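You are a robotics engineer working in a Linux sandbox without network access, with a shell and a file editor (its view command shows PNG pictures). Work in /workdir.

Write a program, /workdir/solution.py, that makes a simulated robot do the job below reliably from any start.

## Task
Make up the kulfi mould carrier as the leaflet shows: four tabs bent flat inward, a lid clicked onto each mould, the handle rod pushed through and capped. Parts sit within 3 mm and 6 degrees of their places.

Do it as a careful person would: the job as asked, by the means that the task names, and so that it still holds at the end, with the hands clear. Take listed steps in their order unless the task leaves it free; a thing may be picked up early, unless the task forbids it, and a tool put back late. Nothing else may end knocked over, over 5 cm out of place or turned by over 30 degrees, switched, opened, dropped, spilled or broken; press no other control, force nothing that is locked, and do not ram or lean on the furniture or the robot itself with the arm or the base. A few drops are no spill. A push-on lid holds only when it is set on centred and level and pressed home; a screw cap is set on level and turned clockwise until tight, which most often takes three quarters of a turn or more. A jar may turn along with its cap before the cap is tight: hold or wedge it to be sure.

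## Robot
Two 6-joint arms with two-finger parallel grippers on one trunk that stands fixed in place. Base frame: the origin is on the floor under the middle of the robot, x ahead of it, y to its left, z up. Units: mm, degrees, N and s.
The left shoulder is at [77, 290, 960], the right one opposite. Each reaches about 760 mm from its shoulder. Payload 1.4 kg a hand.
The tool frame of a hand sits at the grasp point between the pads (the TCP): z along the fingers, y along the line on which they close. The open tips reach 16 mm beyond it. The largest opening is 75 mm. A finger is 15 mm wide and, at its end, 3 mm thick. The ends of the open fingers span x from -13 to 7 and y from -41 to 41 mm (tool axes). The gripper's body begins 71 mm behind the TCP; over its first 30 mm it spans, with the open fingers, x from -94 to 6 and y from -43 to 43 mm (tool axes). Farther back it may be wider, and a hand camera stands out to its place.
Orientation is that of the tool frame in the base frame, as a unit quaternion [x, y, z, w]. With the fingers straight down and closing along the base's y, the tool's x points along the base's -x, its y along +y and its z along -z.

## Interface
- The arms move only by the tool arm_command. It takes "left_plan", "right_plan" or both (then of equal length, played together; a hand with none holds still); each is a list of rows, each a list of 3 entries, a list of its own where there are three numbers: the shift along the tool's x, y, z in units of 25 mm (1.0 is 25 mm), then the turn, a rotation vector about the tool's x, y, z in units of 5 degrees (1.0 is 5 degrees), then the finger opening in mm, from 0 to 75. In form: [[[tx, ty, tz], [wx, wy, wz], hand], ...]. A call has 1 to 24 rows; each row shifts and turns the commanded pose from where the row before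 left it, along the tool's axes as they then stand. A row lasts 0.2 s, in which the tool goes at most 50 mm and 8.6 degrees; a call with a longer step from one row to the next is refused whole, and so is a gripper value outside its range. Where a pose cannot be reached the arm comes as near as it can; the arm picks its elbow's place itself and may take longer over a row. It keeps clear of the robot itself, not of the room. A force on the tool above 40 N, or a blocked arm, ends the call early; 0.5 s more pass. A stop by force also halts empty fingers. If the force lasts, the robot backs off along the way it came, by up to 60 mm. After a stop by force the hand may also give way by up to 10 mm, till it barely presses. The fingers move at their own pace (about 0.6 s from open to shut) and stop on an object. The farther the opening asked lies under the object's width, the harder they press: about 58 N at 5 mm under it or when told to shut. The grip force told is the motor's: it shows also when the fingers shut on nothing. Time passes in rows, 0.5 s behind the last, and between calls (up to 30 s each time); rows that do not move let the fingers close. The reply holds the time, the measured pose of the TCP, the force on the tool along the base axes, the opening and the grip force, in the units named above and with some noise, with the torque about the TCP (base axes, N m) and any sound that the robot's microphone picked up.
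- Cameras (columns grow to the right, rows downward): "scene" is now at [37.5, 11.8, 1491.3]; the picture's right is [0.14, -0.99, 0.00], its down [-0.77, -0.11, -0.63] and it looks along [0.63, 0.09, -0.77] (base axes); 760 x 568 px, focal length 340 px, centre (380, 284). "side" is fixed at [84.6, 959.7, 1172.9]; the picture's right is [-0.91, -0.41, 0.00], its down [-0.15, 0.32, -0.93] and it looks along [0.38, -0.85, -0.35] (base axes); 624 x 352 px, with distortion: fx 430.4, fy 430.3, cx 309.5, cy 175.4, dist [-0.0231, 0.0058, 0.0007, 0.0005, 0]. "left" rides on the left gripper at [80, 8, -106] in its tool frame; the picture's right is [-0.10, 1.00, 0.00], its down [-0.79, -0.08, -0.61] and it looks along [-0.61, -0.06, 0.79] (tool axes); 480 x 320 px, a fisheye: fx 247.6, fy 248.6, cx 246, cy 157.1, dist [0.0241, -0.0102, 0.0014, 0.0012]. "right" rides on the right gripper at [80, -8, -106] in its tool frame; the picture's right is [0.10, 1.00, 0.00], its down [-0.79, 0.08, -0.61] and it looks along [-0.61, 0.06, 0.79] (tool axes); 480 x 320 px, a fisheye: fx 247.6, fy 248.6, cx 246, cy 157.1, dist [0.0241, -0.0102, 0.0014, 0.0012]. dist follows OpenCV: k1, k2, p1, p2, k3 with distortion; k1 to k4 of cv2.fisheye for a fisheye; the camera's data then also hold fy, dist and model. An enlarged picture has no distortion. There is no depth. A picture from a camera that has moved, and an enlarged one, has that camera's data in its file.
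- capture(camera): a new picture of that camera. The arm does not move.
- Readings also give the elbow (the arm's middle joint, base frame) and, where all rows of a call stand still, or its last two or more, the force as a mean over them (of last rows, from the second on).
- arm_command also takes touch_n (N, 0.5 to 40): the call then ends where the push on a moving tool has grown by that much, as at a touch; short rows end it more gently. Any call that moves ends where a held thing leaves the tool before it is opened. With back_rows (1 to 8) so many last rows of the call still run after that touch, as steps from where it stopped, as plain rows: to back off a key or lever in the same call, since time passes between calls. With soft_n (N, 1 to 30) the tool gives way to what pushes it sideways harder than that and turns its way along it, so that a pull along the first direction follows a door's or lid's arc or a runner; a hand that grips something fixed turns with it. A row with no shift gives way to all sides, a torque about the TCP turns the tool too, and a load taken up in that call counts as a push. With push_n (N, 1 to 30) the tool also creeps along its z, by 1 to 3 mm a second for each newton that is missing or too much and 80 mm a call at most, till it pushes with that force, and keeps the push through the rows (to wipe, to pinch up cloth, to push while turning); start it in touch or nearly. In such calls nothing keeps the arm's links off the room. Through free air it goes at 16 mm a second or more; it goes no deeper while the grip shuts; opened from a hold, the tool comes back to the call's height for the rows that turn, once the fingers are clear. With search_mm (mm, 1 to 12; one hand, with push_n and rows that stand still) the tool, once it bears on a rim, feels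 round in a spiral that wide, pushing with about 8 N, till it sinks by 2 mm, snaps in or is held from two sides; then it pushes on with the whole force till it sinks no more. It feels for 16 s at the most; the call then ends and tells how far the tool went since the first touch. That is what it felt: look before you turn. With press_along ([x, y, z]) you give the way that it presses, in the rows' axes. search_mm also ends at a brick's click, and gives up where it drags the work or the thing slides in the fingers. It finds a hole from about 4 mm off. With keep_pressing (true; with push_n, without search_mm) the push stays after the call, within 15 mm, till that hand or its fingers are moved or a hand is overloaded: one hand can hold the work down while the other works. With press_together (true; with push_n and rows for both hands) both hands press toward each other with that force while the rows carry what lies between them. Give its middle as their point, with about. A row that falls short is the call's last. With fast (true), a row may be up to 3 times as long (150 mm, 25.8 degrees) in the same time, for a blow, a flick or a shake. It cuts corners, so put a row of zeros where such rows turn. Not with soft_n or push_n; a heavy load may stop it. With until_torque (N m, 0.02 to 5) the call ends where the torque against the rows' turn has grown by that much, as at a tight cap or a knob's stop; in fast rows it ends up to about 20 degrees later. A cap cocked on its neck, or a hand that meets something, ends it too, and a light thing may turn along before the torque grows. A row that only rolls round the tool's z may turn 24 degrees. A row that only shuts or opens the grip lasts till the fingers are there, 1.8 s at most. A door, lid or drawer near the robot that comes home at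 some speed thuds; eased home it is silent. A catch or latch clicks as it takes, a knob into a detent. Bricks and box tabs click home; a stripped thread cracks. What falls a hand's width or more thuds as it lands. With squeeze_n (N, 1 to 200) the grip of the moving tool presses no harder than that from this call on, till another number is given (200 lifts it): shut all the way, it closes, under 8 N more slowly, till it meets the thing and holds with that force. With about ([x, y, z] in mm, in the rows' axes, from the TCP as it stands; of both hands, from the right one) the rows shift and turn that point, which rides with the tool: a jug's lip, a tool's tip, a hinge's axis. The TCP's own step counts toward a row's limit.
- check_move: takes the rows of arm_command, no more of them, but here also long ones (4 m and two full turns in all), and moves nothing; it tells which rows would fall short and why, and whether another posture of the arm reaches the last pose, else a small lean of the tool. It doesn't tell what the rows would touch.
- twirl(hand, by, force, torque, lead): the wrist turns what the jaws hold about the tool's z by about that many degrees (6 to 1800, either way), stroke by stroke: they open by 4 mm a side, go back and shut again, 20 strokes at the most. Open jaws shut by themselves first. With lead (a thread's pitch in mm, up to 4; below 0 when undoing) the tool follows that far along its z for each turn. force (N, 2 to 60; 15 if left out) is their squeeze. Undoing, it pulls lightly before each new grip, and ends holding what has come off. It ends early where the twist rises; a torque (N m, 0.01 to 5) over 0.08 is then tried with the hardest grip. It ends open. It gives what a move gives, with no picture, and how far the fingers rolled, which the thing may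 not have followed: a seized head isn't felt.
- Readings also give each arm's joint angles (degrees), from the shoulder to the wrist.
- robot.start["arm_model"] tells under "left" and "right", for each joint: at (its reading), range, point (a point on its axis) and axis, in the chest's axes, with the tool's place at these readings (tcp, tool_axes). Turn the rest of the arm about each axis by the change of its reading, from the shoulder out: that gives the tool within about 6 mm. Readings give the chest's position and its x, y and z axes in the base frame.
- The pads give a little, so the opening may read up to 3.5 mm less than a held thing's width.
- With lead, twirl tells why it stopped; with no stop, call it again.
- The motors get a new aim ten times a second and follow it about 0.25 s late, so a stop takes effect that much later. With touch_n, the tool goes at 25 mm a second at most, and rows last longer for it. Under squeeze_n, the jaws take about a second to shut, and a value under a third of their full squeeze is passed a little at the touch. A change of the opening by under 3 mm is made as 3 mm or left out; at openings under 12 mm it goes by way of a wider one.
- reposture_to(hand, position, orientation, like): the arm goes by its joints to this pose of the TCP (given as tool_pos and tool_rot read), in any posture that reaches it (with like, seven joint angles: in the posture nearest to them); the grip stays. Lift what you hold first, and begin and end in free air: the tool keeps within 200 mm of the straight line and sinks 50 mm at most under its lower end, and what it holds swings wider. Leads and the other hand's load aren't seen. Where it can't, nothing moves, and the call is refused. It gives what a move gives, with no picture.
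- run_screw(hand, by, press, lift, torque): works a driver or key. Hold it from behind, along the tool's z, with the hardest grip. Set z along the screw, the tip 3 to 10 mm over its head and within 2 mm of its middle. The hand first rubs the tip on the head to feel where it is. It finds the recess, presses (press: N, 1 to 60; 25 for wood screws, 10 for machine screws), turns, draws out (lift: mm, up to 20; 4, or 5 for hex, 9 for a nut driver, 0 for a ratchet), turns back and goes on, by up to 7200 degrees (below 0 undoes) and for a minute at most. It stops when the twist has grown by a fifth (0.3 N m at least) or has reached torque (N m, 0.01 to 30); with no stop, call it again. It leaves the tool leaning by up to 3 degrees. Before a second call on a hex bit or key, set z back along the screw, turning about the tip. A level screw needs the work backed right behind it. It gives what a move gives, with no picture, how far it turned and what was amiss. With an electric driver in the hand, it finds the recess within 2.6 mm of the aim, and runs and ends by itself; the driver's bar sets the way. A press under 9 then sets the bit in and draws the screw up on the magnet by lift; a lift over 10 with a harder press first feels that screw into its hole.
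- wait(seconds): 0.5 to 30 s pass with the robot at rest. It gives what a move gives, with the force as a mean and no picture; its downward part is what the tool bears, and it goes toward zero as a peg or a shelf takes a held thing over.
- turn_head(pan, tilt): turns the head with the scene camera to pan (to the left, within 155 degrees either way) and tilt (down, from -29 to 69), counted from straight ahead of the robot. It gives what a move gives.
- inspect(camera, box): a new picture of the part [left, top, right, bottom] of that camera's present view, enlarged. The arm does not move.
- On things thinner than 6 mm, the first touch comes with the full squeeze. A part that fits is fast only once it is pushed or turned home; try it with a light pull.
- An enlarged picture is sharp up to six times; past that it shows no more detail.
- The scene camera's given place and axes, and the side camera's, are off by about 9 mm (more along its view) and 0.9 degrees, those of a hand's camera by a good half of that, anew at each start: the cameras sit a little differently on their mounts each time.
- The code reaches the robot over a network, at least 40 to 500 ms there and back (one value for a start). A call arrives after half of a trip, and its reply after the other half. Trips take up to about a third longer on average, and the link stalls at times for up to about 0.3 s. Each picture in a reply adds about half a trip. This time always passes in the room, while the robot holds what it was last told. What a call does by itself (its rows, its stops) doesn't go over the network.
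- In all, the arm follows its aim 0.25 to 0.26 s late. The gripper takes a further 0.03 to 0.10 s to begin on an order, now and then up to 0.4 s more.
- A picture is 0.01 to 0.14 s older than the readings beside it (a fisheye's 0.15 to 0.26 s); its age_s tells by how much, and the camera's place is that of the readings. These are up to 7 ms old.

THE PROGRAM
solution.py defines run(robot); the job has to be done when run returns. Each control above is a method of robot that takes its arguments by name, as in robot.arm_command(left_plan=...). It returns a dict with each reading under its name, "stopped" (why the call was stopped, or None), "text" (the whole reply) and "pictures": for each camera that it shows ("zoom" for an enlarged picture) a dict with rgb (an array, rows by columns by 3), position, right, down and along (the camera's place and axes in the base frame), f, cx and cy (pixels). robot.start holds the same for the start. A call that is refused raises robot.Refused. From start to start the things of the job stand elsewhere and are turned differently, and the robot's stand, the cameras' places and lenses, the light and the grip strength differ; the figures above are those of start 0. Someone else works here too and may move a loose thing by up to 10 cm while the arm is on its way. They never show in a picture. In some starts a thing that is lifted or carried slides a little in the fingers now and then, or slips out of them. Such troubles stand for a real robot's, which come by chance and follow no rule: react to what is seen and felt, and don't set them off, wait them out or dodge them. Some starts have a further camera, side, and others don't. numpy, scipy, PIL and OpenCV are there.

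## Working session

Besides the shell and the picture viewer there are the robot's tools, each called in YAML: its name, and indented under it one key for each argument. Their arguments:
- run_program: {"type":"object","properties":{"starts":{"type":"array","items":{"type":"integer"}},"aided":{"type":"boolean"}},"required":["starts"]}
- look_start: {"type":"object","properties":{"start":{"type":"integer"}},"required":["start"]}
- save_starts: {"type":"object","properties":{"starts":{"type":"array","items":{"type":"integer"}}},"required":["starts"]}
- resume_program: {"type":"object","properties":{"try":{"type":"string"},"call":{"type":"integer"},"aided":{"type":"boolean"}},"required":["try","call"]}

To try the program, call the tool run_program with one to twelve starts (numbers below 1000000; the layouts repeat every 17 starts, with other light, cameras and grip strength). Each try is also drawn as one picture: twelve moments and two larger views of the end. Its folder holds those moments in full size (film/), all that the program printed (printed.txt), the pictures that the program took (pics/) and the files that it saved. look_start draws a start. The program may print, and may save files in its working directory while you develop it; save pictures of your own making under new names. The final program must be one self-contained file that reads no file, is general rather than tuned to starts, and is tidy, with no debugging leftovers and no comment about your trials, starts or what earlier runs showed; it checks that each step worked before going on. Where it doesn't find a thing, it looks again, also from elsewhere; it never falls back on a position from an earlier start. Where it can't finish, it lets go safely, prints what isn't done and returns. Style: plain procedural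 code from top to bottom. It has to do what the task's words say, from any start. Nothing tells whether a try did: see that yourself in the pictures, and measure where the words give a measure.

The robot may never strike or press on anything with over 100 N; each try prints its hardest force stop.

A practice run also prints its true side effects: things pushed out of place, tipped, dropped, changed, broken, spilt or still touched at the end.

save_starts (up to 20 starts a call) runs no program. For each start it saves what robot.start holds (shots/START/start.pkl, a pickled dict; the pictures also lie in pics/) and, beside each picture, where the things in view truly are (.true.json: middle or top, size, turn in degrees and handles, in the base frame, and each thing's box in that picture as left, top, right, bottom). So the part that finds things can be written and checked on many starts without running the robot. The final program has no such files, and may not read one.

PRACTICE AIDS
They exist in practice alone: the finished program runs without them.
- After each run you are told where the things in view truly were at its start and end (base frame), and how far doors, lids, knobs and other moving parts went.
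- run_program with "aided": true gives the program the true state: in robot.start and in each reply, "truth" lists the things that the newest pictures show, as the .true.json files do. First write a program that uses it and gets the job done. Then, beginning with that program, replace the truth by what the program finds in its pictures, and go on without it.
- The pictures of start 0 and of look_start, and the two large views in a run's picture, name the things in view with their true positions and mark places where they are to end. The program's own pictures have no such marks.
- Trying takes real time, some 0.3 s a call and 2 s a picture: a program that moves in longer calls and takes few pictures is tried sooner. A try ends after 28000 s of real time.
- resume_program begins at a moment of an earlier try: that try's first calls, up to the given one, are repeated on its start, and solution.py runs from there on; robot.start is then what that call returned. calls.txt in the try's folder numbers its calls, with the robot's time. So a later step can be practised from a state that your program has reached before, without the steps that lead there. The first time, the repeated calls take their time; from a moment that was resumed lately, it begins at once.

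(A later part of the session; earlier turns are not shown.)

run_program:
  starts: [1,2,3,4,5,6,9,10,13,14,15,16]
  aided: true

```text
start 1: the program ran to its end; ended at 54 s after 27 calls; force stops 0; side effects: none; picture: runs/005_start1/film.png
truly, at the start (base frame, mm): carrier pan middle [464.0, 198.0, 786.0], turned -89.0 degrees; hole plate middle [488.0, 478.0, 824.0], turned -90.0 degrees; kulfi mould middle [532.0, 49.0, 803.0], turned 37.0 degrees; kulfi mould middle [526.0, -250.0, 803.0], turned -93.0 degrees; kulfi mould middle [641.0, 4.0, 803.0], turned -44.0 degrees; kulfi mould middle [344.0, 194.0, 803.0], turned 102.0 degrees; kulfi mould middle [634.0, -71.0, 803.0], turned 95.0 degrees; kulfi mould middle [603.0, -223.0, 803.0], turned -42.0 degrees; handle rod middle [343.0, 455.0, 780.0], turned -169.0 degrees; mould lid middle [332.0, -222.0, 766.0], turned -81.0 degrees; mould lid middle [332.0, -58.0, 766.0], turned -108.0 degrees; mould lid middle [343.0, -139.0, 766.0], turned 139.0 degrees; mould lid middle [339.0, 66.0, 766.0], turned 94.0 degrees; mould lid middle [422.0, 42.0, 766.0], turned -73.0 degrees; mould lid middle [421.0, -162.0, 766.0], turned 167.0 degrees; rod cap middle [450.0, 332.0, 768.0], turned 33.0 degrees
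truly, at the end (base frame, mm): carrier pan middle [464.0, 198.0, 786.0], turned -89.0 degrees; hole plate middle [488.0, 478.0, 824.0], turned -90.0 degrees; kulfi mould middle [532.0, 49.0, 803.0], turned 37.0 degrees; kulfi mould middle [526.0, -250.0, 803.0], turned -93.0 degrees; kulfi mould middle [641.0, 4.0, 803.0], turned -44.0 degrees; kulfi mould middle [344.0, 194.0, 803.0], turned 102.0 degrees; kulfi mould middle [634.0, -71.0, 803.0], turned 95.0 degrees; kulfi mould middle [603.0, -223.0, 803.0], turned -42.0 degrees; handle rod middle [343.0, 455.0, 780.0], turned -169.0 degrees; mould lid middle [332.0, -222.0, 766.0], turned -81.0 degrees; mould lid middle [332.0, -58.0, 766.0], turned -108.0 degrees; mould lid middle [343.0, -139.0, 766.0], turned 139.0 degrees; mould lid middle [339.0, 66.0, 766.0], turned 94.0 degrees; mould lid middle [422.0, 42.0, 766.0], turned -73.0 degrees; mould lid middle [421.0, -162.0, 766.0], turned 167.0 degrees; rod cap middle [450.0, 332.0, 768.0], turned 33.0 degrees

start 2: the program ran to its end; ended at 54 s after 27 calls; force stops 0; side effects: none; picture: runs/005_start2/film.png
truly, at the start (base frame, mm): carrier pan middle [471.0, 180.0, 786.0], turned 14.0 degrees; hole plate middle [549.0, 458.0, 819.0], turned 92.0 degrees; kulfi mould middle [485.0, -185.0, 803.0], turned -106.0 degrees; kulfi mould middle [672.0, -184.0, 803.0], turned 81.0 degrees; kulfi mould middle [692.0, 63.0, 803.0], turned 163.0 degrees; kulfi mould middle [578.0, -197.0, 803.0], turned -16.0 degrees; kulfi mould middle [691.0, -9.0, 803.0], turned -145.0 degrees; kulfi mould middle [553.0, -87.0, 809.0], turned -90.0 degrees; handle rod middle [414.0, 539.0, 780.0], turned 178.0 degrees; mould lid middle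 [461.0, 306.0, 766.0], turned -91.0 degrees; mould lid middle [481.0, -28.0, 766.0], turned -6.0 degrees; mould lid middle [348.0, -23.0, 766.0], turned -126.0 degrees; mould lid middle [376.0, 51.0, 766.0], turned -10.0 degrees; mould lid middle [387.0, -185.0, 766.0], turned -59.0 degrees; mould lid middle [399.0, -102.0, 766.0], turned -87.0 degrees; rod cap middle [480.0, 538.0, 768.0], turned 12.0 degrees
truly, at the end (base frame, mm): carrier pan middle [471.0, 180.0, 786.0], turned 14.0 degrees; hole plate middle [549.0, 458.0, 819.0], turned 92.0 degrees; kulfi mould middle [485.0, -185.0, 803.0], turned -106.0 degrees; kulfi mould middle [672.0, -184.0, 803.0], turned 81.0 degrees; kulfi mould middle [692.0, 63.0, 803.0], turned 163.0 degrees; kulfi mould middle [578.0, -197.0, 803.0], turned -16.0 degrees; kulfi mould middle [691.0, -9.0, 803.0], turned -145.0 degrees; kulfi mould middle [553.0, -87.0, 809.0], turned -90.0 degrees; handle rod middle [414.0, 539.0, 780.0], turned 178.0 degrees; mould lid middle [461.0, 306.0, 766.0], turned -91.0 degrees; mould lid middle [481.0, -28.0, 766.0], turned -6.0 degrees; mould lid middle [348.0, -23.0, 766.0], turned -126.0 degrees; mould lid middle [376.0, 51.0, 766.0], turned -10.0 degrees; mould lid middle [387.0, -185.0, 766.0], turned -59.0 degrees; mould lid middle [399.0, -102.0, 766.0], turned -87.0 degrees; rod cap middle [480.0, 538.0, 768.0], turned 12.0 degrees

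start 3: the program ran to its end; ended at 52 s after 27 calls; force stops 0; side effects: none; picture: runs/005_start3/film.png
truly, at the start (base frame, mm): carrier pan middle [526.0, 191.0, 786.0], turned -100.0 degrees; hole plate middle [561.0, 518.0, 822.0], turned 88.0 degrees; kulfi mould middle [533.0, 44.0, 803.0], turned -174.0 degrees; kulfi mould middle [685.0, -182.0, 803.0], turned 99.0 degrees; kulfi mould middle [495.0, -239.0, 803.0], turned 176.0 degrees; kulfi mould middle [373.0, 147.0, 803.0], turned -30.0 degrees; kulfi mould middle [604.0, 41.0, 803.0], turned 103.0 degrees; kulfi mould middle [694.0, -98.0, 803.0], turned -20.0 degrees; handle rod middle [432.0, 458.0, 780.0], turned 174.0 degrees; mould lid middle [390.0, 66.0, 766.0], turned -105.0 degrees; mould lid middle [379.0, -86.0, 766.0], turned -84.0 degrees; mould lid middle [384.0, -183.0, 766.0], turned -68.0 degrees; mould lid middle [392.0, -13.0, 766.0], turned -86.0 degrees; mould lid middle [467.0, -77.0, 766.0], turned -104.0 degrees; mould lid middle [473.0, -167.0, 766.0], turned -97.0 degrees; rod cap middle [356.0, 529.0, 768.0], turned -49.0 degrees
truly, at the end (base frame, mm): carrier pan middle [526.0, 191.0, 786.0], turned -100.0 degrees; hole plate middle [561.0, 518.0, 822.0], turned 88.0 degrees; kulfi mould middle [533.0, 44.0, 803.0], turned -174.0 degrees; kulfi mould middle [685.0, -182.0, 803.0], turned 99.0 degrees; kulfi mould middle [495.0, -239.0, 803.0], turned 176.0 degrees; kulfi mould middle [373.0, 147.0, 803.0], turned -30.0 degrees; kulfi mould middle [604.0, 41.0, 803.0], turned 103.0 degrees; kulfi mould middle [694.0, -98.0, 803.0], turned -20.0 degrees; handle rod middle [432.0, 458.0, 780.0], turned 174.0 degrees; mould lid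 middle [390.0, 66.0, 766.0], turned -105.0 degrees; mould lid middle [379.0, -86.0, 766.0], turned -84.0 degrees; mould lid middle [384.0, -183.0, 766.0], turned -68.0 degrees; mould lid middle [392.0, -13.0, 766.0], turned -86.0 degrees; mould lid middle [467.0, -77.0, 766.0], turned -104.0 degrees; mould lid middle [473.0, -167.0, 766.0], turned -97.0 degrees; rod cap middle [356.0, 529.0, 768.0], turned -49.0 degrees

start 4: the program ran to its end; ended at 67 s after 27 calls; force stops 0; side effects: none; picture: runs/005_start4/film.png
truly, at the start (base frame, mm): carrier pan middle [500.0, 47.0, 786.0], turned 94.0 degrees; hole plate middle [528.0, 375.0, 824.0], turned -100.0 degrees; kulfi mould middle [685.0, -301.0, 803.0], turned -147.0 degrees; kulfi mould middle [618.0, -84.0, 803.0], turned 102.0 degrees; kulfi mould middle [689.0, -202.0, 803.0], turned 84.0 degrees; kulfi mould middle [553.0, -163.0, 809.0], turned -90.0 degrees; kulfi mould middle [630.0, -394.0, 803.0], turned 36.0 degrees; kulfi mould middle [390.0, -242.0, 803.0], turned 68.0 degrees; handle rod middle [404.0, 321.0, 780.0], turned -177.0 degrees; mould lid middle [466.0, -227.0, 766.0], turned 114.0 degrees; mould lid middle [405.0, -123.0, 766.0], turned 105.0 degrees; mould lid middle [416.0, -330.0, 766.0], turned 172.0 degrees; mould lid middle [479.0, -139.0, 766.0], turned -85.0 degrees; mould lid middle [380.0, -35.0, 766.0], turned -101.0 degrees; mould lid middle [467.0, -402.0, 766.0], turned 167.0 degrees; rod cap middle [388.0, 79.0, 768.0], turned 145.0 degrees
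truly, at the end (base frame, mm): carrier pan middle [500.0, 47.0, 786.0], turned 94.0 degrees; hole plate middle [528.0, 375.0, 824.0], turned -100.0 degrees; kulfi mould middle [685.0, -301.0, 803.0], turned -147.0 degrees; kulfi mould middle [618.0, -84.0, 803.0], turned 102.0 degrees; kulfi mould middle [689.0, -202.0, 803.0], turned 84.0 degrees; kulfi mould middle [553.0, -163.0, 809.0], turned -90.0 degrees; kulfi mould middle [630.0, -394.0, 803.0], turned 36.0 degrees; kulfi mould middle [390.0, -242.0, 803.0], turned 68.0 degrees; handle rod middle [404.0, 321.0, 780.0], turned -177.0 degrees; mould lid middle [466.0, -227.0, 766.0], turned 114.0 degrees; mould lid middle [405.0, -123.0, 766.0], turned 105.0 degrees; mould lid middle [416.0, -330.0, 766.0], turned 172.0 degrees; mould lid middle [479.0, -139.0, 766.0], turned -85.0 degrees; mould lid middle [380.0, -35.0, 766.0], turned -101.0 degrees; mould lid middle [467.0, -402.0, 766.0], turned 167.0 degrees; rod cap middle [388.0, 79.0, 768.0], turned 145.0 degrees

start 5: the program ran to its end; ended at 54 s after 27 calls; force stops 0; side effects: none; picture: runs/005_start5/film.png
truly, at the start (base frame, mm): carrier pan middle [454.0, 237.0, 786.0], turned -179.0 degrees; hole plate middle [544.0, 580.0, 824.0], turned -96.0 degrees; kulfi mould middle [586.0, 110.0, 803.0], turned -26.0 degrees; kulfi mould middle [699.0, -56.0, 803.0], turned -88.0 degrees; kulfi mould middle [691.0, 57.0, 803.0], turned -139.0 degrees; kulfi mould middle [475.0, 124.0, 803.0], turned -34.0 degrees; kulfi mould middle [588.0, -159.0, 803.0], turned 74.0 degrees; kulfi mould middle [395.0, -219.0, 803.0], turned -93.0 degrees; handle rod middle [384.0, 495.0, 780.0], turned -172.0 degrees;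 mould lid middle [395.0, 55.0, 766.0], turned -90.0 degrees; mould lid middle [395.0, -23.0, 766.0], turned 117.0 degrees; mould lid middle [377.0, -93.0, 766.0], turned 90.0 degrees; mould lid middle [468.0, 27.0, 766.0], turned -92.0 degrees; mould lid middle [352.0, 125.0, 766.0], turned -20.0 degrees; mould lid middle [451.0, -140.0, 766.0], turned -112.0 degrees; rod cap middle [602.0, 301.0, 768.0], turned 22.0 degrees
truly, at the end (base frame, mm): carrier pan middle [454.0, 237.0, 786.0], turned -179.0 degrees; hole plate middle [544.0, 580.0, 824.0], turned -96.0 degrees; kulfi mould middle [586.0, 110.0, 803.0], turned -26.0 degrees; kulfi mould middle [699.0, -56.0, 803.0], turned -88.0 degrees; kulfi mould middle [691.0, 57.0, 803.0], turned -139.0 degrees; kulfi mould middle [475.0, 124.0, 803.0], turned -34.0 degrees; kulfi mould middle [588.0, -159.0, 803.0], turned 74.0 degrees; kulfi mould middle [395.0, -219.0, 803.0], turned -93.0 degrees; handle rod middle [384.0, 495.0, 780.0], turned -172.0 degrees; mould lid middle [395.0, 55.0, 766.0], turned -90.0 degrees; mould lid middle [395.0, -23.0, 766.0], turned 117.0 degrees; mould lid middle [377.0, -93.0, 766.0], turned 90.0 degrees; mould lid middle [468.0, 27.0, 766.0], turned -92.0 degrees; mould lid middle [352.0, 125.0, 766.0], turned -20.0 degrees; mould lid middle [451.0, -140.0, 766.0], turned -112.0 degrees; rod cap middle [602.0, 301.0, 768.0], turned 22.0 degrees

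start 6: the program ran to its end; ended at 55 s after 27 calls; force stops 0; side effects: none; picture: runs/005_start6/film.png
truly, at the start (base frame, mm): carrier pan middle [479.0, 187.0, 786.0], turned 174.0 degrees; hole plate middle [569.0, 512.0, 820.0], turned 92.0 degrees; kulfi mould middle [694.0, -48.0, 803.0], turned -132.0 degrees; kulfi mould middle [685.0, -208.0, 803.0], turned 1.0 degrees; kulfi mould middle [681.0, -147.0, 803.0], turned 5.0 degrees; kulfi mould middle [520.0, 48.0, 803.0], turned 85.0 degrees; kulfi mould middle [389.0, -279.0, 803.0], turned 115.0 degrees; kulfi mould middle [646.0, -267.0, 803.0], turned -98.0 degrees; handle rod middle [432.0, 429.0, 780.0], turned 161.0 degrees; mould lid middle [380.0, 3.0, 766.0], turned 81.0 degrees; mould lid middle [379.0, -150.0, 766.0], turned -72.0 degrees; mould lid middle [461.0, -276.0, 766.0], turned -17.0 degrees; mould lid middle [451.0, -16.0, 766.0], turned 169.0 degrees; mould lid middle [454.0, -112.0, 766.0], turned -97.0 degrees; mould lid middle [472.0, -203.0, 766.0], turned 177.0 degrees; rod cap middle [463.0, 38.0, 768.0], turned 178.0 degrees
truly, at the end (base frame, mm): carrier pan middle [479.0, 187.0, 786.0], turned 174.0 degrees; hole plate middle [569.0, 512.0, 820.0], turned 92.0 degrees; kulfi mould middle [694.0, -48.0, 803.0], turned -132.0 degrees; kulfi mould middle [685.0, -208.0, 803.0], turned 1.0 degrees; kulfi mould middle [681.0, -147.0, 803.0], turned 5.0 degrees; kulfi mould middle [520.0, 48.0, 803.0], turned 85.0 degrees; kulfi mould middle [389.0, -279.0, 803.0], turned 115.0 degrees; kulfi mould middle [646.0, -267.0, 803.0], turned -98.0 degrees; handle rod middle [432.0, 429.0, 780.0], turned 161.0 degrees; mould lid middle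 [380.0, 3.0, 766.0], turned 81.0 degrees; mould lid middle [379.0, -150.0, 766.0], turned -72.0 degrees; mould lid middle [461.0, -276.0, 766.0], turned -17.0 degrees; mould lid middle [451.0, -16.0, 766.0], turned 169.0 degrees; mould lid middle [454.0, -112.0, 766.0], turned -97.0 degrees; mould lid middle [472.0, -203.0, 766.0], turned 177.0 degrees; rod cap middle [463.0, 38.0, 768.0], turned 178.0 degrees

start 9: the program ran to its end; ended at 55 s after 27 calls; force stops 0; side effects: none; picture: runs/005_start9/film.png
truly, at the start (base frame, mm): carrier pan middle [530.0, 240.0, 786.0], turned -89.0 degrees; hole plate middle [534.0, 596.0, 821.0], turned -89.0 degrees; kulfi mould middle [412.0, 136.0, 803.0], turned -11.0 degrees; kulfi mould middle [600.0, 88.0, 803.0], turned -101.0 degrees; kulfi mould middle [627.0, -161.0, 803.0], turned 89.0 degrees; kulfi mould middle [474.0, -104.0, 803.0], turned 95.0 degrees; kulfi mould middle [693.0, 87.0, 803.0], turned 24.0 degrees; kulfi mould middle [687.0, -28.0, 803.0], turned 132.0 degrees; handle rod middle [416.0, 495.0, 780.0], turned 171.0 degrees; mould lid middle [353.0, 66.0, 766.0], turned 92.0 degrees; mould lid middle [465.0, 54.0, 766.0], turned 0.0 degrees; mould lid middle [366.0, -12.0, 766.0], turned -112.0 degrees; mould lid middle [427.0, -219.0, 766.0], turned 144.0 degrees; mould lid middle [442.0, -39.0, 766.0], turned 171.0 degrees; mould lid middle [558.0, -169.0, 766.0], turned -159.0 degrees; rod cap middle [433.0, 273.0, 768.0], turned 55.0 degrees
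truly, at the end (base frame, mm): carrier pan middle [530.0, 240.0, 786.0], turned -89.0 degrees; hole plate middle [534.0, 596.0, 821.0], turned -89.0 degrees; kulfi mould middle [412.0, 136.0, 803.0], turned -11.0 degrees; kulfi mould middle [600.0, 88.0, 803.0], turned -101.0 degrees; kulfi mould middle [627.0, -161.0, 803.0], turned 89.0 degrees; kulfi mould middle [474.0, -104.0, 803.0], turned 95.0 degrees; kulfi mould middle [693.0, 87.0, 803.0], turned 24.0 degrees; kulfi mould middle [687.0, -28.0, 803.0], turned 132.0 degrees; handle rod middle [416.0, 495.0, 780.0], turned 171.0 degrees; mould lid middle [353.0, 66.0, 766.0], turned 92.0 degrees; mould lid middle [465.0, 54.0, 766.0], turned 0.0 degrees; mould lid middle [366.0, -12.0, 766.0], turned -112.0 degrees; mould lid middle [427.0, -219.0, 766.0], turned 144.0 degrees; mould lid middle [442.0, -39.0, 766.0], turned 171.0 degrees; mould lid middle [558.0, -169.0, 766.0], turned -159.0 degrees; rod cap middle [433.0, 273.0, 768.0], turned 55.0 degrees

start 10: the program ran to its end; ended at 53 s after 27 calls; force stops 0; side effects: none; picture: runs/005_start10/film.png
truly, at the start (base frame, mm): carrier pan middle [515.0, 200.0, 786.0], turned -90.0 degrees; hole plate middle [534.0, 464.0, 824.0], turned -81.0 degrees; kulfi mould middle [387.0, 135.0, 803.0], turned 118.0 degrees; kulfi mould middle [473.0, -193.0, 803.0], turned 151.0 degrees; kulfi mould middle [468.0, 9.0, 803.0], turned -106.0 degrees; kulfi mould middle [688.0, -68.0, 803.0], turned -4.0 degrees; kulfi mould middle [596.0, -226.0, 803.0], turned 64.0 degrees; kulfi mould middle [681.0, 26.0, 803.0], turned 35.0 degrees; handle rod middle [414.0, 507.0, 780.0], turned -179.0 degrees; mould lid middle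 [383.0, 53.0, 766.0], turned -97.0 degrees; mould lid middle [380.0, -124.0, 766.0], turned 82.0 degrees; mould lid middle [400.0, -205.0, 766.0], turned 116.0 degrees; mould lid middle [576.0, 59.0, 766.0], turned 92.0 degrees; mould lid middle [693.0, -149.0, 766.0], turned 82.0 degrees; mould lid middle [461.0, -103.0, 766.0], turned -139.0 degrees; rod cap middle [359.0, 373.0, 768.0], turned -179.0 degrees
truly, at the end (base frame, mm): carrier pan middle [515.0, 200.0, 786.0], turned -90.0 degrees; hole plate middle [534.0, 464.0, 824.0], turned -81.0 degrees; kulfi mould middle [387.0, 135.0, 803.0], turned 118.0 degrees; kulfi mould middle [473.0, -193.0, 803.0], turned 151.0 degrees; kulfi mould middle [468.0, 9.0, 803.0], turned -106.0 degrees; kulfi mould middle [688.0, -68.0, 803.0], turned -4.0 degrees; kulfi mould middle [596.0, -226.0, 803.0], turned 64.0 degrees; kulfi mould middle [681.0, 26.0, 803.0], turned 35.0 degrees; handle rod middle [414.0, 507.0, 780.0], turned -179.0 degrees; mould lid middle [383.0, 53.0, 766.0], turned -97.0 degrees; mould lid middle [380.0, -124.0, 766.0], turned 82.0 degrees; mould lid middle [400.0, -205.0, 766.0], turned 116.0 degrees; mould lid middle [576.0, 59.0, 766.0], turned 92.0 degrees; mould lid middle [693.0, -149.0, 766.0], turned 82.0 degrees; mould lid middle [461.0, -103.0, 766.0], turned -139.0 degrees; rod cap middle [359.0, 373.0, 768.0], turned -179.0 degrees

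start 13: the program ran to its end; ended at 57 s after 27 calls; force stops 0; side effects: none; picture: runs/005_start13/film.png
truly, at the start (base frame, mm): carrier pan middle [495.0, 205.0, 786.0], turned -92.0 degrees; hole plate middle [549.0, 505.0, 824.0], turned 90.0 degrees; kulfi mould middle [376.0, 194.0, 803.0], turned -130.0 degrees; kulfi mould middle [669.0, -54.0, 803.0], turned 125.0 degrees; kulfi mould middle [600.0, 68.0, 803.0], turned 111.0 degrees; kulfi mould middle [381.0, 126.0, 803.0], turned 162.0 degrees; kulfi mould middle [591.0, -226.0, 803.0], turned 101.0 degrees; kulfi mould middle [673.0, -224.0, 803.0], turned -95.0 degrees; handle rod middle [416.0, 464.0, 780.0], turned 180.0 degrees; mould lid middle [416.0, -121.0, 766.0], turned -5.0 degrees; mould lid middle [465.0, -208.0, 766.0], turned -7.0 degrees; mould lid middle [404.0, 2.0, 766.0], turned 172.0 degrees; mould lid middle [360.0, 298.0, 766.0], turned 94.0 degrees; mould lid middle [711.0, 81.0, 766.0], turned 168.0 degrees; mould lid middle [390.0, -220.0, 766.0], turned -64.0 degrees; rod cap middle [352.0, 522.0, 768.0], turned -102.0 degrees
truly, at the end (base frame, mm): carrier pan middle [495.0, 205.0, 786.0], turned -92.0 degrees; hole plate middle [549.0, 505.0, 824.0], turned 90.0 degrees; kulfi mould middle [376.0, 194.0, 803.0], turned -130.0 degrees; kulfi mould middle [669.0, -54.0, 803.0], turned 125.0 degrees; kulfi mould middle [600.0, 68.0, 803.0], turned 111.0 degrees; kulfi mould middle [381.0, 126.0, 803.0], turned 162.0 degrees; kulfi mould middle [591.0, -226.0, 803.0], turned 101.0 degrees; kulfi mould middle [673.0, -224.0, 803.0], turned -95.0 degrees; handle rod middle [416.0, 464.0, 780.0], turned 180.0 degrees; mould lid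 middle [416.0, -121.0, 766.0], turned -5.0 degrees; mould lid middle [465.0, -208.0, 766.0], turned -7.0 degrees; mould lid middle [404.0, 2.0, 766.0], turned 172.0 degrees; mould lid middle [360.0, 298.0, 766.0], turned 94.0 degrees; mould lid middle [711.0, 81.0, 766.0], turned 168.0 degrees; mould lid middle [390.0, -220.0, 766.0], turned -64.0 degrees; rod cap middle [352.0, 522.0, 768.0], turned -102.0 degrees

start 14: the program ran to its end; ended at 61 s after 27 calls; force stops 0; side effects: none; picture: runs/005_start14/film.png
truly, at the start (base frame, mm): carrier pan middle [508.0, 211.0, 786.0], turned -95.0 degrees; hole plate middle [493.0, 506.0, 824.0], turned -88.0 degrees; kulfi mould middle [514.0, -253.0, 803.0], turned -177.0 degrees; kulfi mould middle [651.0, -49.0, 803.0], turned 10.0 degrees; kulfi mould middle [492.0, 58.0, 803.0], turned 145.0 degrees; kulfi mould middle [585.0, 46.0, 803.0], turned -109.0 degrees; kulfi mould middle [503.0, -75.0, 809.0], turned -90.0 degrees; kulfi mould middle [633.0, -129.0, 803.0], turned 163.0 degrees; handle rod middle [373.0, 397.0, 780.0], turned -168.0 degrees; mould lid middle [340.0, 85.0, 766.0], turned 45.0 degrees; mould lid middle [386.0, 207.0, 766.0], turned 115.0 degrees; mould lid middle [336.0, -172.0, 766.0], turned -79.0 degrees; mould lid middle [361.0, -1.0, 766.0], turned 132.0 degrees; mould lid middle [412.0, -91.0, 766.0], turned -154.0 degrees; mould lid middle [417.0, -190.0, 766.0], turned -163.0 degrees; rod cap middle [361.0, 640.0, 768.0], turned 67.0 degrees
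truly, at the end (base frame, mm): carrier pan middle [508.0, 211.0, 786.0], turned -95.0 degrees; hole plate middle [493.0, 506.0, 824.0], turned -88.0 degrees; kulfi mould middle [514.0, -253.0, 803.0], turned -177.0 degrees; kulfi mould middle [651.0, -49.0, 803.0], turned 10.0 degrees; kulfi mould middle [492.0, 58.0, 803.0], turned 145.0 degrees; kulfi mould middle [585.0, 46.0, 803.0], turned -109.0 degrees; kulfi mould middle [503.0, -75.0, 809.0], turned -90.0 degrees; kulfi mould middle [633.0, -129.0, 803.0], turned 163.0 degrees; handle rod middle [373.0, 397.0, 780.0], turned -168.0 degrees; mould lid middle [340.0, 85.0, 766.0], turned 45.0 degrees; mould lid middle [386.0, 207.0, 766.0], turned 115.0 degrees; mould lid middle [336.0, -172.0, 766.0], turned -79.0 degrees; mould lid middle [361.0, -1.0, 766.0], turned 132.0 degrees; mould lid middle [412.0, -91.0, 766.0], turned -154.0 degrees; mould lid middle [417.0, -190.0, 766.0], turned -163.0 degrees; rod cap middle [361.0, 640.0, 768.0], turned 67.0 degrees

start 15: the program ran to its end; ended at 53 s after 27 calls; force stops 0; side effects: none; picture: runs/005_start15/film.png
truly, at the start (base frame, mm): carrier pan middle [537.0, 260.0, 786.0], turned -105.0 degrees; hole plate middle [526.0, 510.0, 824.0], turned -92.0 degrees; kulfi mould middle [610.0, 98.0, 803.0], turned -35.0 degrees; kulfi mould middle [691.0, -170.0, 803.0], turned -175.0 degrees; kulfi mould middle [459.0, -199.0, 803.0], turned -7.0 degrees; kulfi mould middle [522.0, 103.0, 803.0], turned 19.0 degrees; kulfi mould middle [595.0, -182.0, 803.0], turned -81.0 degrees; kulfi mould middle [504.0, -128.0, 803.0], turned 163.0 degrees; handle rod middle [420.0, 566.0, 780.0], turned 177.0 degrees; mould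 lid middle [366.0, 74.0, 766.0], turned -160.0 degrees; mould lid middle [401.0, -39.0, 766.0], turned -85.0 degrees; mould lid middle [413.0, -113.0, 766.0], turned -74.0 degrees; mould lid middle [446.0, 61.0, 766.0], turned -179.0 degrees; mould lid middle [469.0, -34.0, 766.0], turned -87.0 degrees; mould lid middle [388.0, -202.0, 766.0], turned 34.0 degrees; rod cap middle [391.0, 238.0, 768.0], turned -5.0 degrees
truly, at the end (base frame, mm): carrier pan middle [537.0, 260.0, 786.0], turned -105.0 degrees; hole plate middle [526.0, 510.0, 824.0], turned -92.0 degrees; kulfi mould middle [610.0, 98.0, 803.0], turned -35.0 degrees; kulfi mould middle [691.0, -170.0, 803.0], turned -175.0 degrees; kulfi mould middle [459.0, -199.0, 803.0], turned -7.0 degrees; kulfi mould middle [522.0, 103.0, 803.0], turned 19.0 degrees; kulfi mould middle [595.0, -182.0, 803.0], turned -81.0 degrees; kulfi mould middle [504.0, -128.0, 803.0], turned 163.0 degrees; handle rod middle [420.0, 566.0, 780.0], turned 177.0 degrees; mould lid middle [366.0, 74.0, 766.0], turned -160.0 degrees; mould lid middle [401.0, -39.0, 766.0], turned -85.0 degrees; mould lid middle [413.0, -113.0, 766.0], turned -74.0 degrees; mould lid middle [446.0, 61.0, 766.0], turned -179.0 degrees; mould lid middle [469.0, -34.0, 766.0], turned -87.0 degrees; mould lid middle [388.0, -202.0, 766.0], turned 34.0 degrees; rod cap middle [391.0, 238.0, 768.0], turned -5.0 degrees

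start 16: the program ran to its end; ended at 53 s after 27 calls; force stops 0; side effects: none; picture: runs/005_start16/film.png
truly, at the start (base frame, mm): carrier pan middle [537.0, 57.0, 786.0], turned -90.0 degrees; hole plate middle [555.0, 330.0, 824.0], turned -90.0 degrees; kulfi mould middle [689.0, -279.0, 803.0], turned -143.0 degrees; kulfi mould middle [494.0, -386.0, 803.0], turned -154.0 degrees; kulfi mould middle [472.0, -108.0, 803.0], turned -180.0 degrees; kulfi mould middle [564.0, -93.0, 803.0], turned 146.0 degrees; kulfi mould middle [695.0, -138.0, 803.0], turned -88.0 degrees; kulfi mould middle [398.0, -411.0, 803.0], turned 24.0 degrees; handle rod middle [438.0, 363.0, 780.0], turned 171.0 degrees; mould lid middle [388.0, -138.0, 766.0], turned 177.0 degrees; mould lid middle [386.0, -218.0, 766.0], turned -71.0 degrees; mould lid middle [392.0, -329.0, 766.0], turned -86.0 degrees; mould lid middle [401.0, 56.0, 766.0], turned -146.0 degrees; mould lid middle [481.0, -220.0, 766.0], turned -91.0 degrees; mould lid middle [479.0, -286.0, 766.0], turned -9.0 degrees; rod cap middle [362.0, 337.0, 768.0], turned 128.0 degrees
truly, at the end (base frame, mm): carrier pan middle [537.0, 57.0, 786.0], turned -90.0 degrees; hole plate middle [555.0, 330.0, 824.0], turned -90.0 degrees; kulfi mould middle [689.0, -279.0, 803.0], turned -143.0 degrees; kulfi mould middle [494.0, -386.0, 803.0], turned -154.0 degrees; kulfi mould middle [472.0, -108.0, 803.0], turned -180.0 degrees; kulfi mould middle [564.0, -93.0, 803.0], turned 146.0 degrees; kulfi mould middle [695.0, -138.0, 803.0], turned -88.0 degrees; kulfi mould middle [398.0, -411.0, 803.0], turned 24.0 degrees; handle rod middle [438.0, 363.0, 780.0], turned 171.0 degrees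; mould lid middle [388.0, -138.0, 766.0], turned 177.0 degrees; mould lid middle [386.0, -218.0, 766.0], turned -71.0 degrees; mould lid middle [392.0, -329.0, 766.0], turned -86.0 degrees; mould lid middle [401.0, 56.0, 766.0], turned -146.0 degrees; mould lid middle [481.0, -220.0, 766.0], turned -91.0 degrees; mould lid middle [479.0, -286.0, 766.0], turned -9.0 degrees; rod cap middle [362.0, 337.0, 768.0], turned 128.0 degrees
```

```bash
cd /workdir && ls -la . dev runs && cat dev/base.py
```

```text
.:
total 40
drwxr-xr-x  7 agent agent 4096 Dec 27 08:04 .
drwxr-xr-x 22 root  root  4096 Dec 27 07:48 ..
drwxr-xr-x  2 agent agent 4096 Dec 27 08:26 dev
drwxr-xr-x  2 agent agent 4096 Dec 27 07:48 pics
drwxr-xr-x 19 agent agent 4096 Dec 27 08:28 runs
drwxr-xr-x 19 agent agent 4096 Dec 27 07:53 shots
-rw-r--r--  1 agent agent 6542 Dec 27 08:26 solution.py
drwxr-xr-x  3 agent agent 4096 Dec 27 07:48 start0

dev:
total 3692
drwxr-xr-x 2 agent agent    4096 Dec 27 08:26 .
drwxr-xr-x 7 agent agent    4096 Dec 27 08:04 ..
-rw-r--r-- 1 agent agent  528946 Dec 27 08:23 a.png
-rw-r--r-- 1 agent agent   36303 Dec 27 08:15 armerr.pkl
-rw-r--r-- 1 agent agent 1750055 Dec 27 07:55 b.png
-rw-r--r-- 1 agent agent    5268 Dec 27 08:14 ba.py
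-rw-r--r-- 1 agent agent    3992 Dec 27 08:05 base.py
-rw-r--r-- 1 agent agent 1368427 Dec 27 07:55 c.png
-rw-r--r-- 1 agent agent     966 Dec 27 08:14 dims.pkl
-rw-r--r-- 1 agent agent    2587 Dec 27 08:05 exp2.py
-rw-r--r-- 1 agent agent    1579 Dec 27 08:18 exp3.py
-rw-r--r-- 1 agent agent    1826 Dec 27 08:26 exp4.py
-rw-r--r-- 1 agent agent    4124 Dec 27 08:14 fit0.py
-rw-r--r-- 1 agent agent     849 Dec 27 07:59 kin0.py
-rw-r--r-- 1 agent agent    1884 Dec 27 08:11 load.py
-rw-r--r-- 1 agent agent     724 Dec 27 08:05 logw.py
-rw-r--r-- 1 agent agent     669 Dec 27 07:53 mont.py
-rw-r--r-- 1 agent agent    1008 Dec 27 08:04 t1.py
-rw-r--r-- 1 agent agent     882 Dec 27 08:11 t2.py
-rw-r--r-- 1 agent agent    2012 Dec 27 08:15 t3.py
-rw-r--r-- 1 agent agent    1414 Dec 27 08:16 t4.py
-rw-r--r-- 1 agent agent     892 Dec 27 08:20 t5.py
-rw-r--r-- 1 agent agent    2786 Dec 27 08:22 t6.py

runs:
total 76
drwxr-xr-x 19 agent agent 4096 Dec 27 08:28 .
drwxr-xr-x  7 agent agent 4096 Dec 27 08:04 ..
drwxr-xr-x  4 agent agent 4096 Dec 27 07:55 002_start0
drwxr-xr-x  4 agent agent 4096 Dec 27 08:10 003_start0
drwxr-xr-x  4 agent agent 4096 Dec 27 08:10 003_start17
drwxr-xr-x  4 agent agent 4096 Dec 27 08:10 003_start8
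drwxr-xr-x  4 agent agent 4096 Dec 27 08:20 004_start8
drwxr-xr-x  4 agent agent 4096 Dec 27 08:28 005_start1
drwxr-xr-x  4 agent agent 4096 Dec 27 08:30 005_start10
drwxr-xr-x  4 agent agent 4096 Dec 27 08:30 005_start13
drwxr-xr-x  4 agent agent 4096 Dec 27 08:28 005_start14
drwxr-xr-x  4 agent agent 4096 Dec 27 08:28 005_start15
drwxr-xr-x  4 agent agent 4096 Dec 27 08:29 005_start16
drwxr-xr-x  4 agent agent 4096 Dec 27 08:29 005_start2
drwxr-xr-x  4 agent agent 4096 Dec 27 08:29 005_start3
drwxr-xr-x  4 agent agent 4096 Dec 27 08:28 005_start4
drwxr-xr-x  4 agent agent 4096 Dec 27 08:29 005_start5
drwxr-xr-x  4 agent agent 4096 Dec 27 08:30 005_start6
drwxr-xr-x  4 agent agent 4096 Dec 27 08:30 005_start9
import numpy as np
import cv2
from scipy.spatial.transform import Rotation

SIDES = {"left": 1.0, "right": -1.0}
UP = np.array([0.0, 0.0, 1.0])


def unit(v):
    v = np.asarray(v, float)
    return v / np.maximum(np.linalg.norm(v, axis=-1, keepdims=True), 1e-12)


def turn(v):
    return Rotation.from_rotvec(np.radians(v)).as_matrix()


def turn_vector(R):
    return np.degrees(Rotation.from_matrix(R).as_rotvec())


def frame(R=None, p=(0, 0, 0)):
    T = np.eye(4)
    if R is not None:
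        T[:3, :3] = R
    T[:3, 3] = p
    return T


def inv(T):
    return frame(T[:3, :3].T, -T[:3, :3].T @ T[:3, 3])


def apply(T, P):
    return np.asarray(P, float) @ T[:3, :3].T + T[:3, 3]


def shifted(T, d):
    return frame(T[:3, :3], T[:3, 3] + np.asarray(d, float))


def blend(A, B, t):
    return frame(A[:3, :3] @ turn(t * turn_vector(A[:3, :3].T @ B[:3, :3])), A[:3, 3] + t * (B[:3, 3] - A[:3, 3]))


def gap(A, B):
    return np.linalg.norm(A[:3, 3] - B[:3, 3]), np.linalg.norm(turn_vector(A[:3, :3].T @ B[:3, :3]))


def hand_axes(azimuth, tilt, roll=0.0):
    return turn([0, 0, azimuth]) @ turn([0, 180 - tilt, 0]) @ turn([0, 0, roll])


LOW = np.array([-148.0, -88, 2, -88, 2, -118])
HIGH = np.array([173.0, 118, 175, 88, 178, 118])


def link_frames(side, q):
    s = SIDES[side]
    steps = [((60, 300 * s, 960), (0, 0, -s * q[0])), ((20, 0, 0), (0, q[1], 0)), ((0, 0, 264), (0, q[2], 0)),
             ((-60, 0, 245), (0, q[3], 0)), ((0, 0, 74), (-s * (q[4] - 90), 0, 0)), ((0, 0, 0), (0, 0, -s * q[5])),
             ((44, 0, 166.3), (0, 0, 0))]
    T, out = np.eye(4), []
    for p, v in steps:
        T = T @ frame(turn(v), p)
        out.append(T)
    return out


def joints_for(side, T):
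    s = SIDES[side]
    w = apply(T, [-44, 0, -166.3]) - [60, 300 * s, 960]
    a = np.arctan2(w[1], w[0])
    R = turn([0, 0, -np.degrees(a)]) @ T[:3, :3]
    pitch = np.arctan2(R[0, 2], R[2, 2]) % (2 * np.pi)
    lean = -np.arcsin(np.clip(R[1, 2], -1, 1))
    rest = turn([-np.degrees(lean), 0, 0]) @ turn([0, -np.degrees(pitch), 0]) @ R
    r, h = np.hypot(w[0], w[1]) - 20 - 74 * np.sin(pitch), w[2] - 74 * np.cos(pitch)
    fore, kink = np.hypot(60, 245), np.arctan2(60, 245)
    c = (r * r + h * h - 264 ** 2 - fore ** 2) / (2 * 264 * fore)
    if abs(c) > 1:
        return None
    bend = np.arccos(c)
    shoulder = np.arctan2(r, h) - np.arctan2(fore * np.sin(bend), 264 + fore * c)
    q = np.degrees([-s * a, shoulder, bend + kink, pitch - shoulder - bend - kink, np.pi / 2 - s * lean,
                    -s * np.arctan2(rest[1, 0], rest[0, 0])])
    return (q + 180) % 360 - 180


def read_pose(r, side):
    return frame(Rotation.from_quat(r[side + "_tool_rot"]).as_matrix(), r[side + "_tool_pos"])


def read_joints(r, side):
    return np.delete(np.array(r[side + "_joint angles"], float), 2)


def camera_pose(pic):
    U, _, V = np.linalg.svd(np.array([pic["right"], pic["down"], pic["along"]], float).T)
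    return frame(U @ V, pic["position"])


def to_pixels(pic, C):
    C = np.asarray(C, float)
    if pic.get("model") == "fisheye":
        rho = np.maximum(np.hypot(C[..., 0], C[..., 1]), 1e-9)
        th = np.arctan2(rho, C[..., 2])
        k = pic["dist"]
        t2 = th * th
        m = th * (1 + t2 * (k[0] + t2 * (k[1] + t2 * (k[2] + t2 * k[3])))) / rho
    else:
        m = 1 / np.maximum(C[..., 2], 1e-3)
    return np.stack([pic["cx"] + pic["f"] * m * C[..., 0], pic["cy"] + pic.get("fy", pic["f"]) * m * C[..., 1]], -1)


def to_rays(pic, uv):
    uv = np.asarray(uv, float)
    x, y = (uv[..., 0] - pic["cx"]) / pic["f"], (uv[..., 1] - pic["cy"]) / pic.get("fy", pic["f"])
    if pic.get("model") != "fisheye":
        return unit(np.stack([x, y, np.ones_like(x)], -1))
    d = np.maximum(np.hypot(x, y), 1e-9)
    th, k = d.copy(), pic["dist"]
    for _ in range(6):
        t2 = th * th
        th = d / (1 + t2 * (k[0] + t2 * (k[1] + t2 * (k[2] + t2 * k[3]))))
    return np.stack([np.sin(th) * x / d, np.sin(th) * y / d, np.cos(th)], -1)
```

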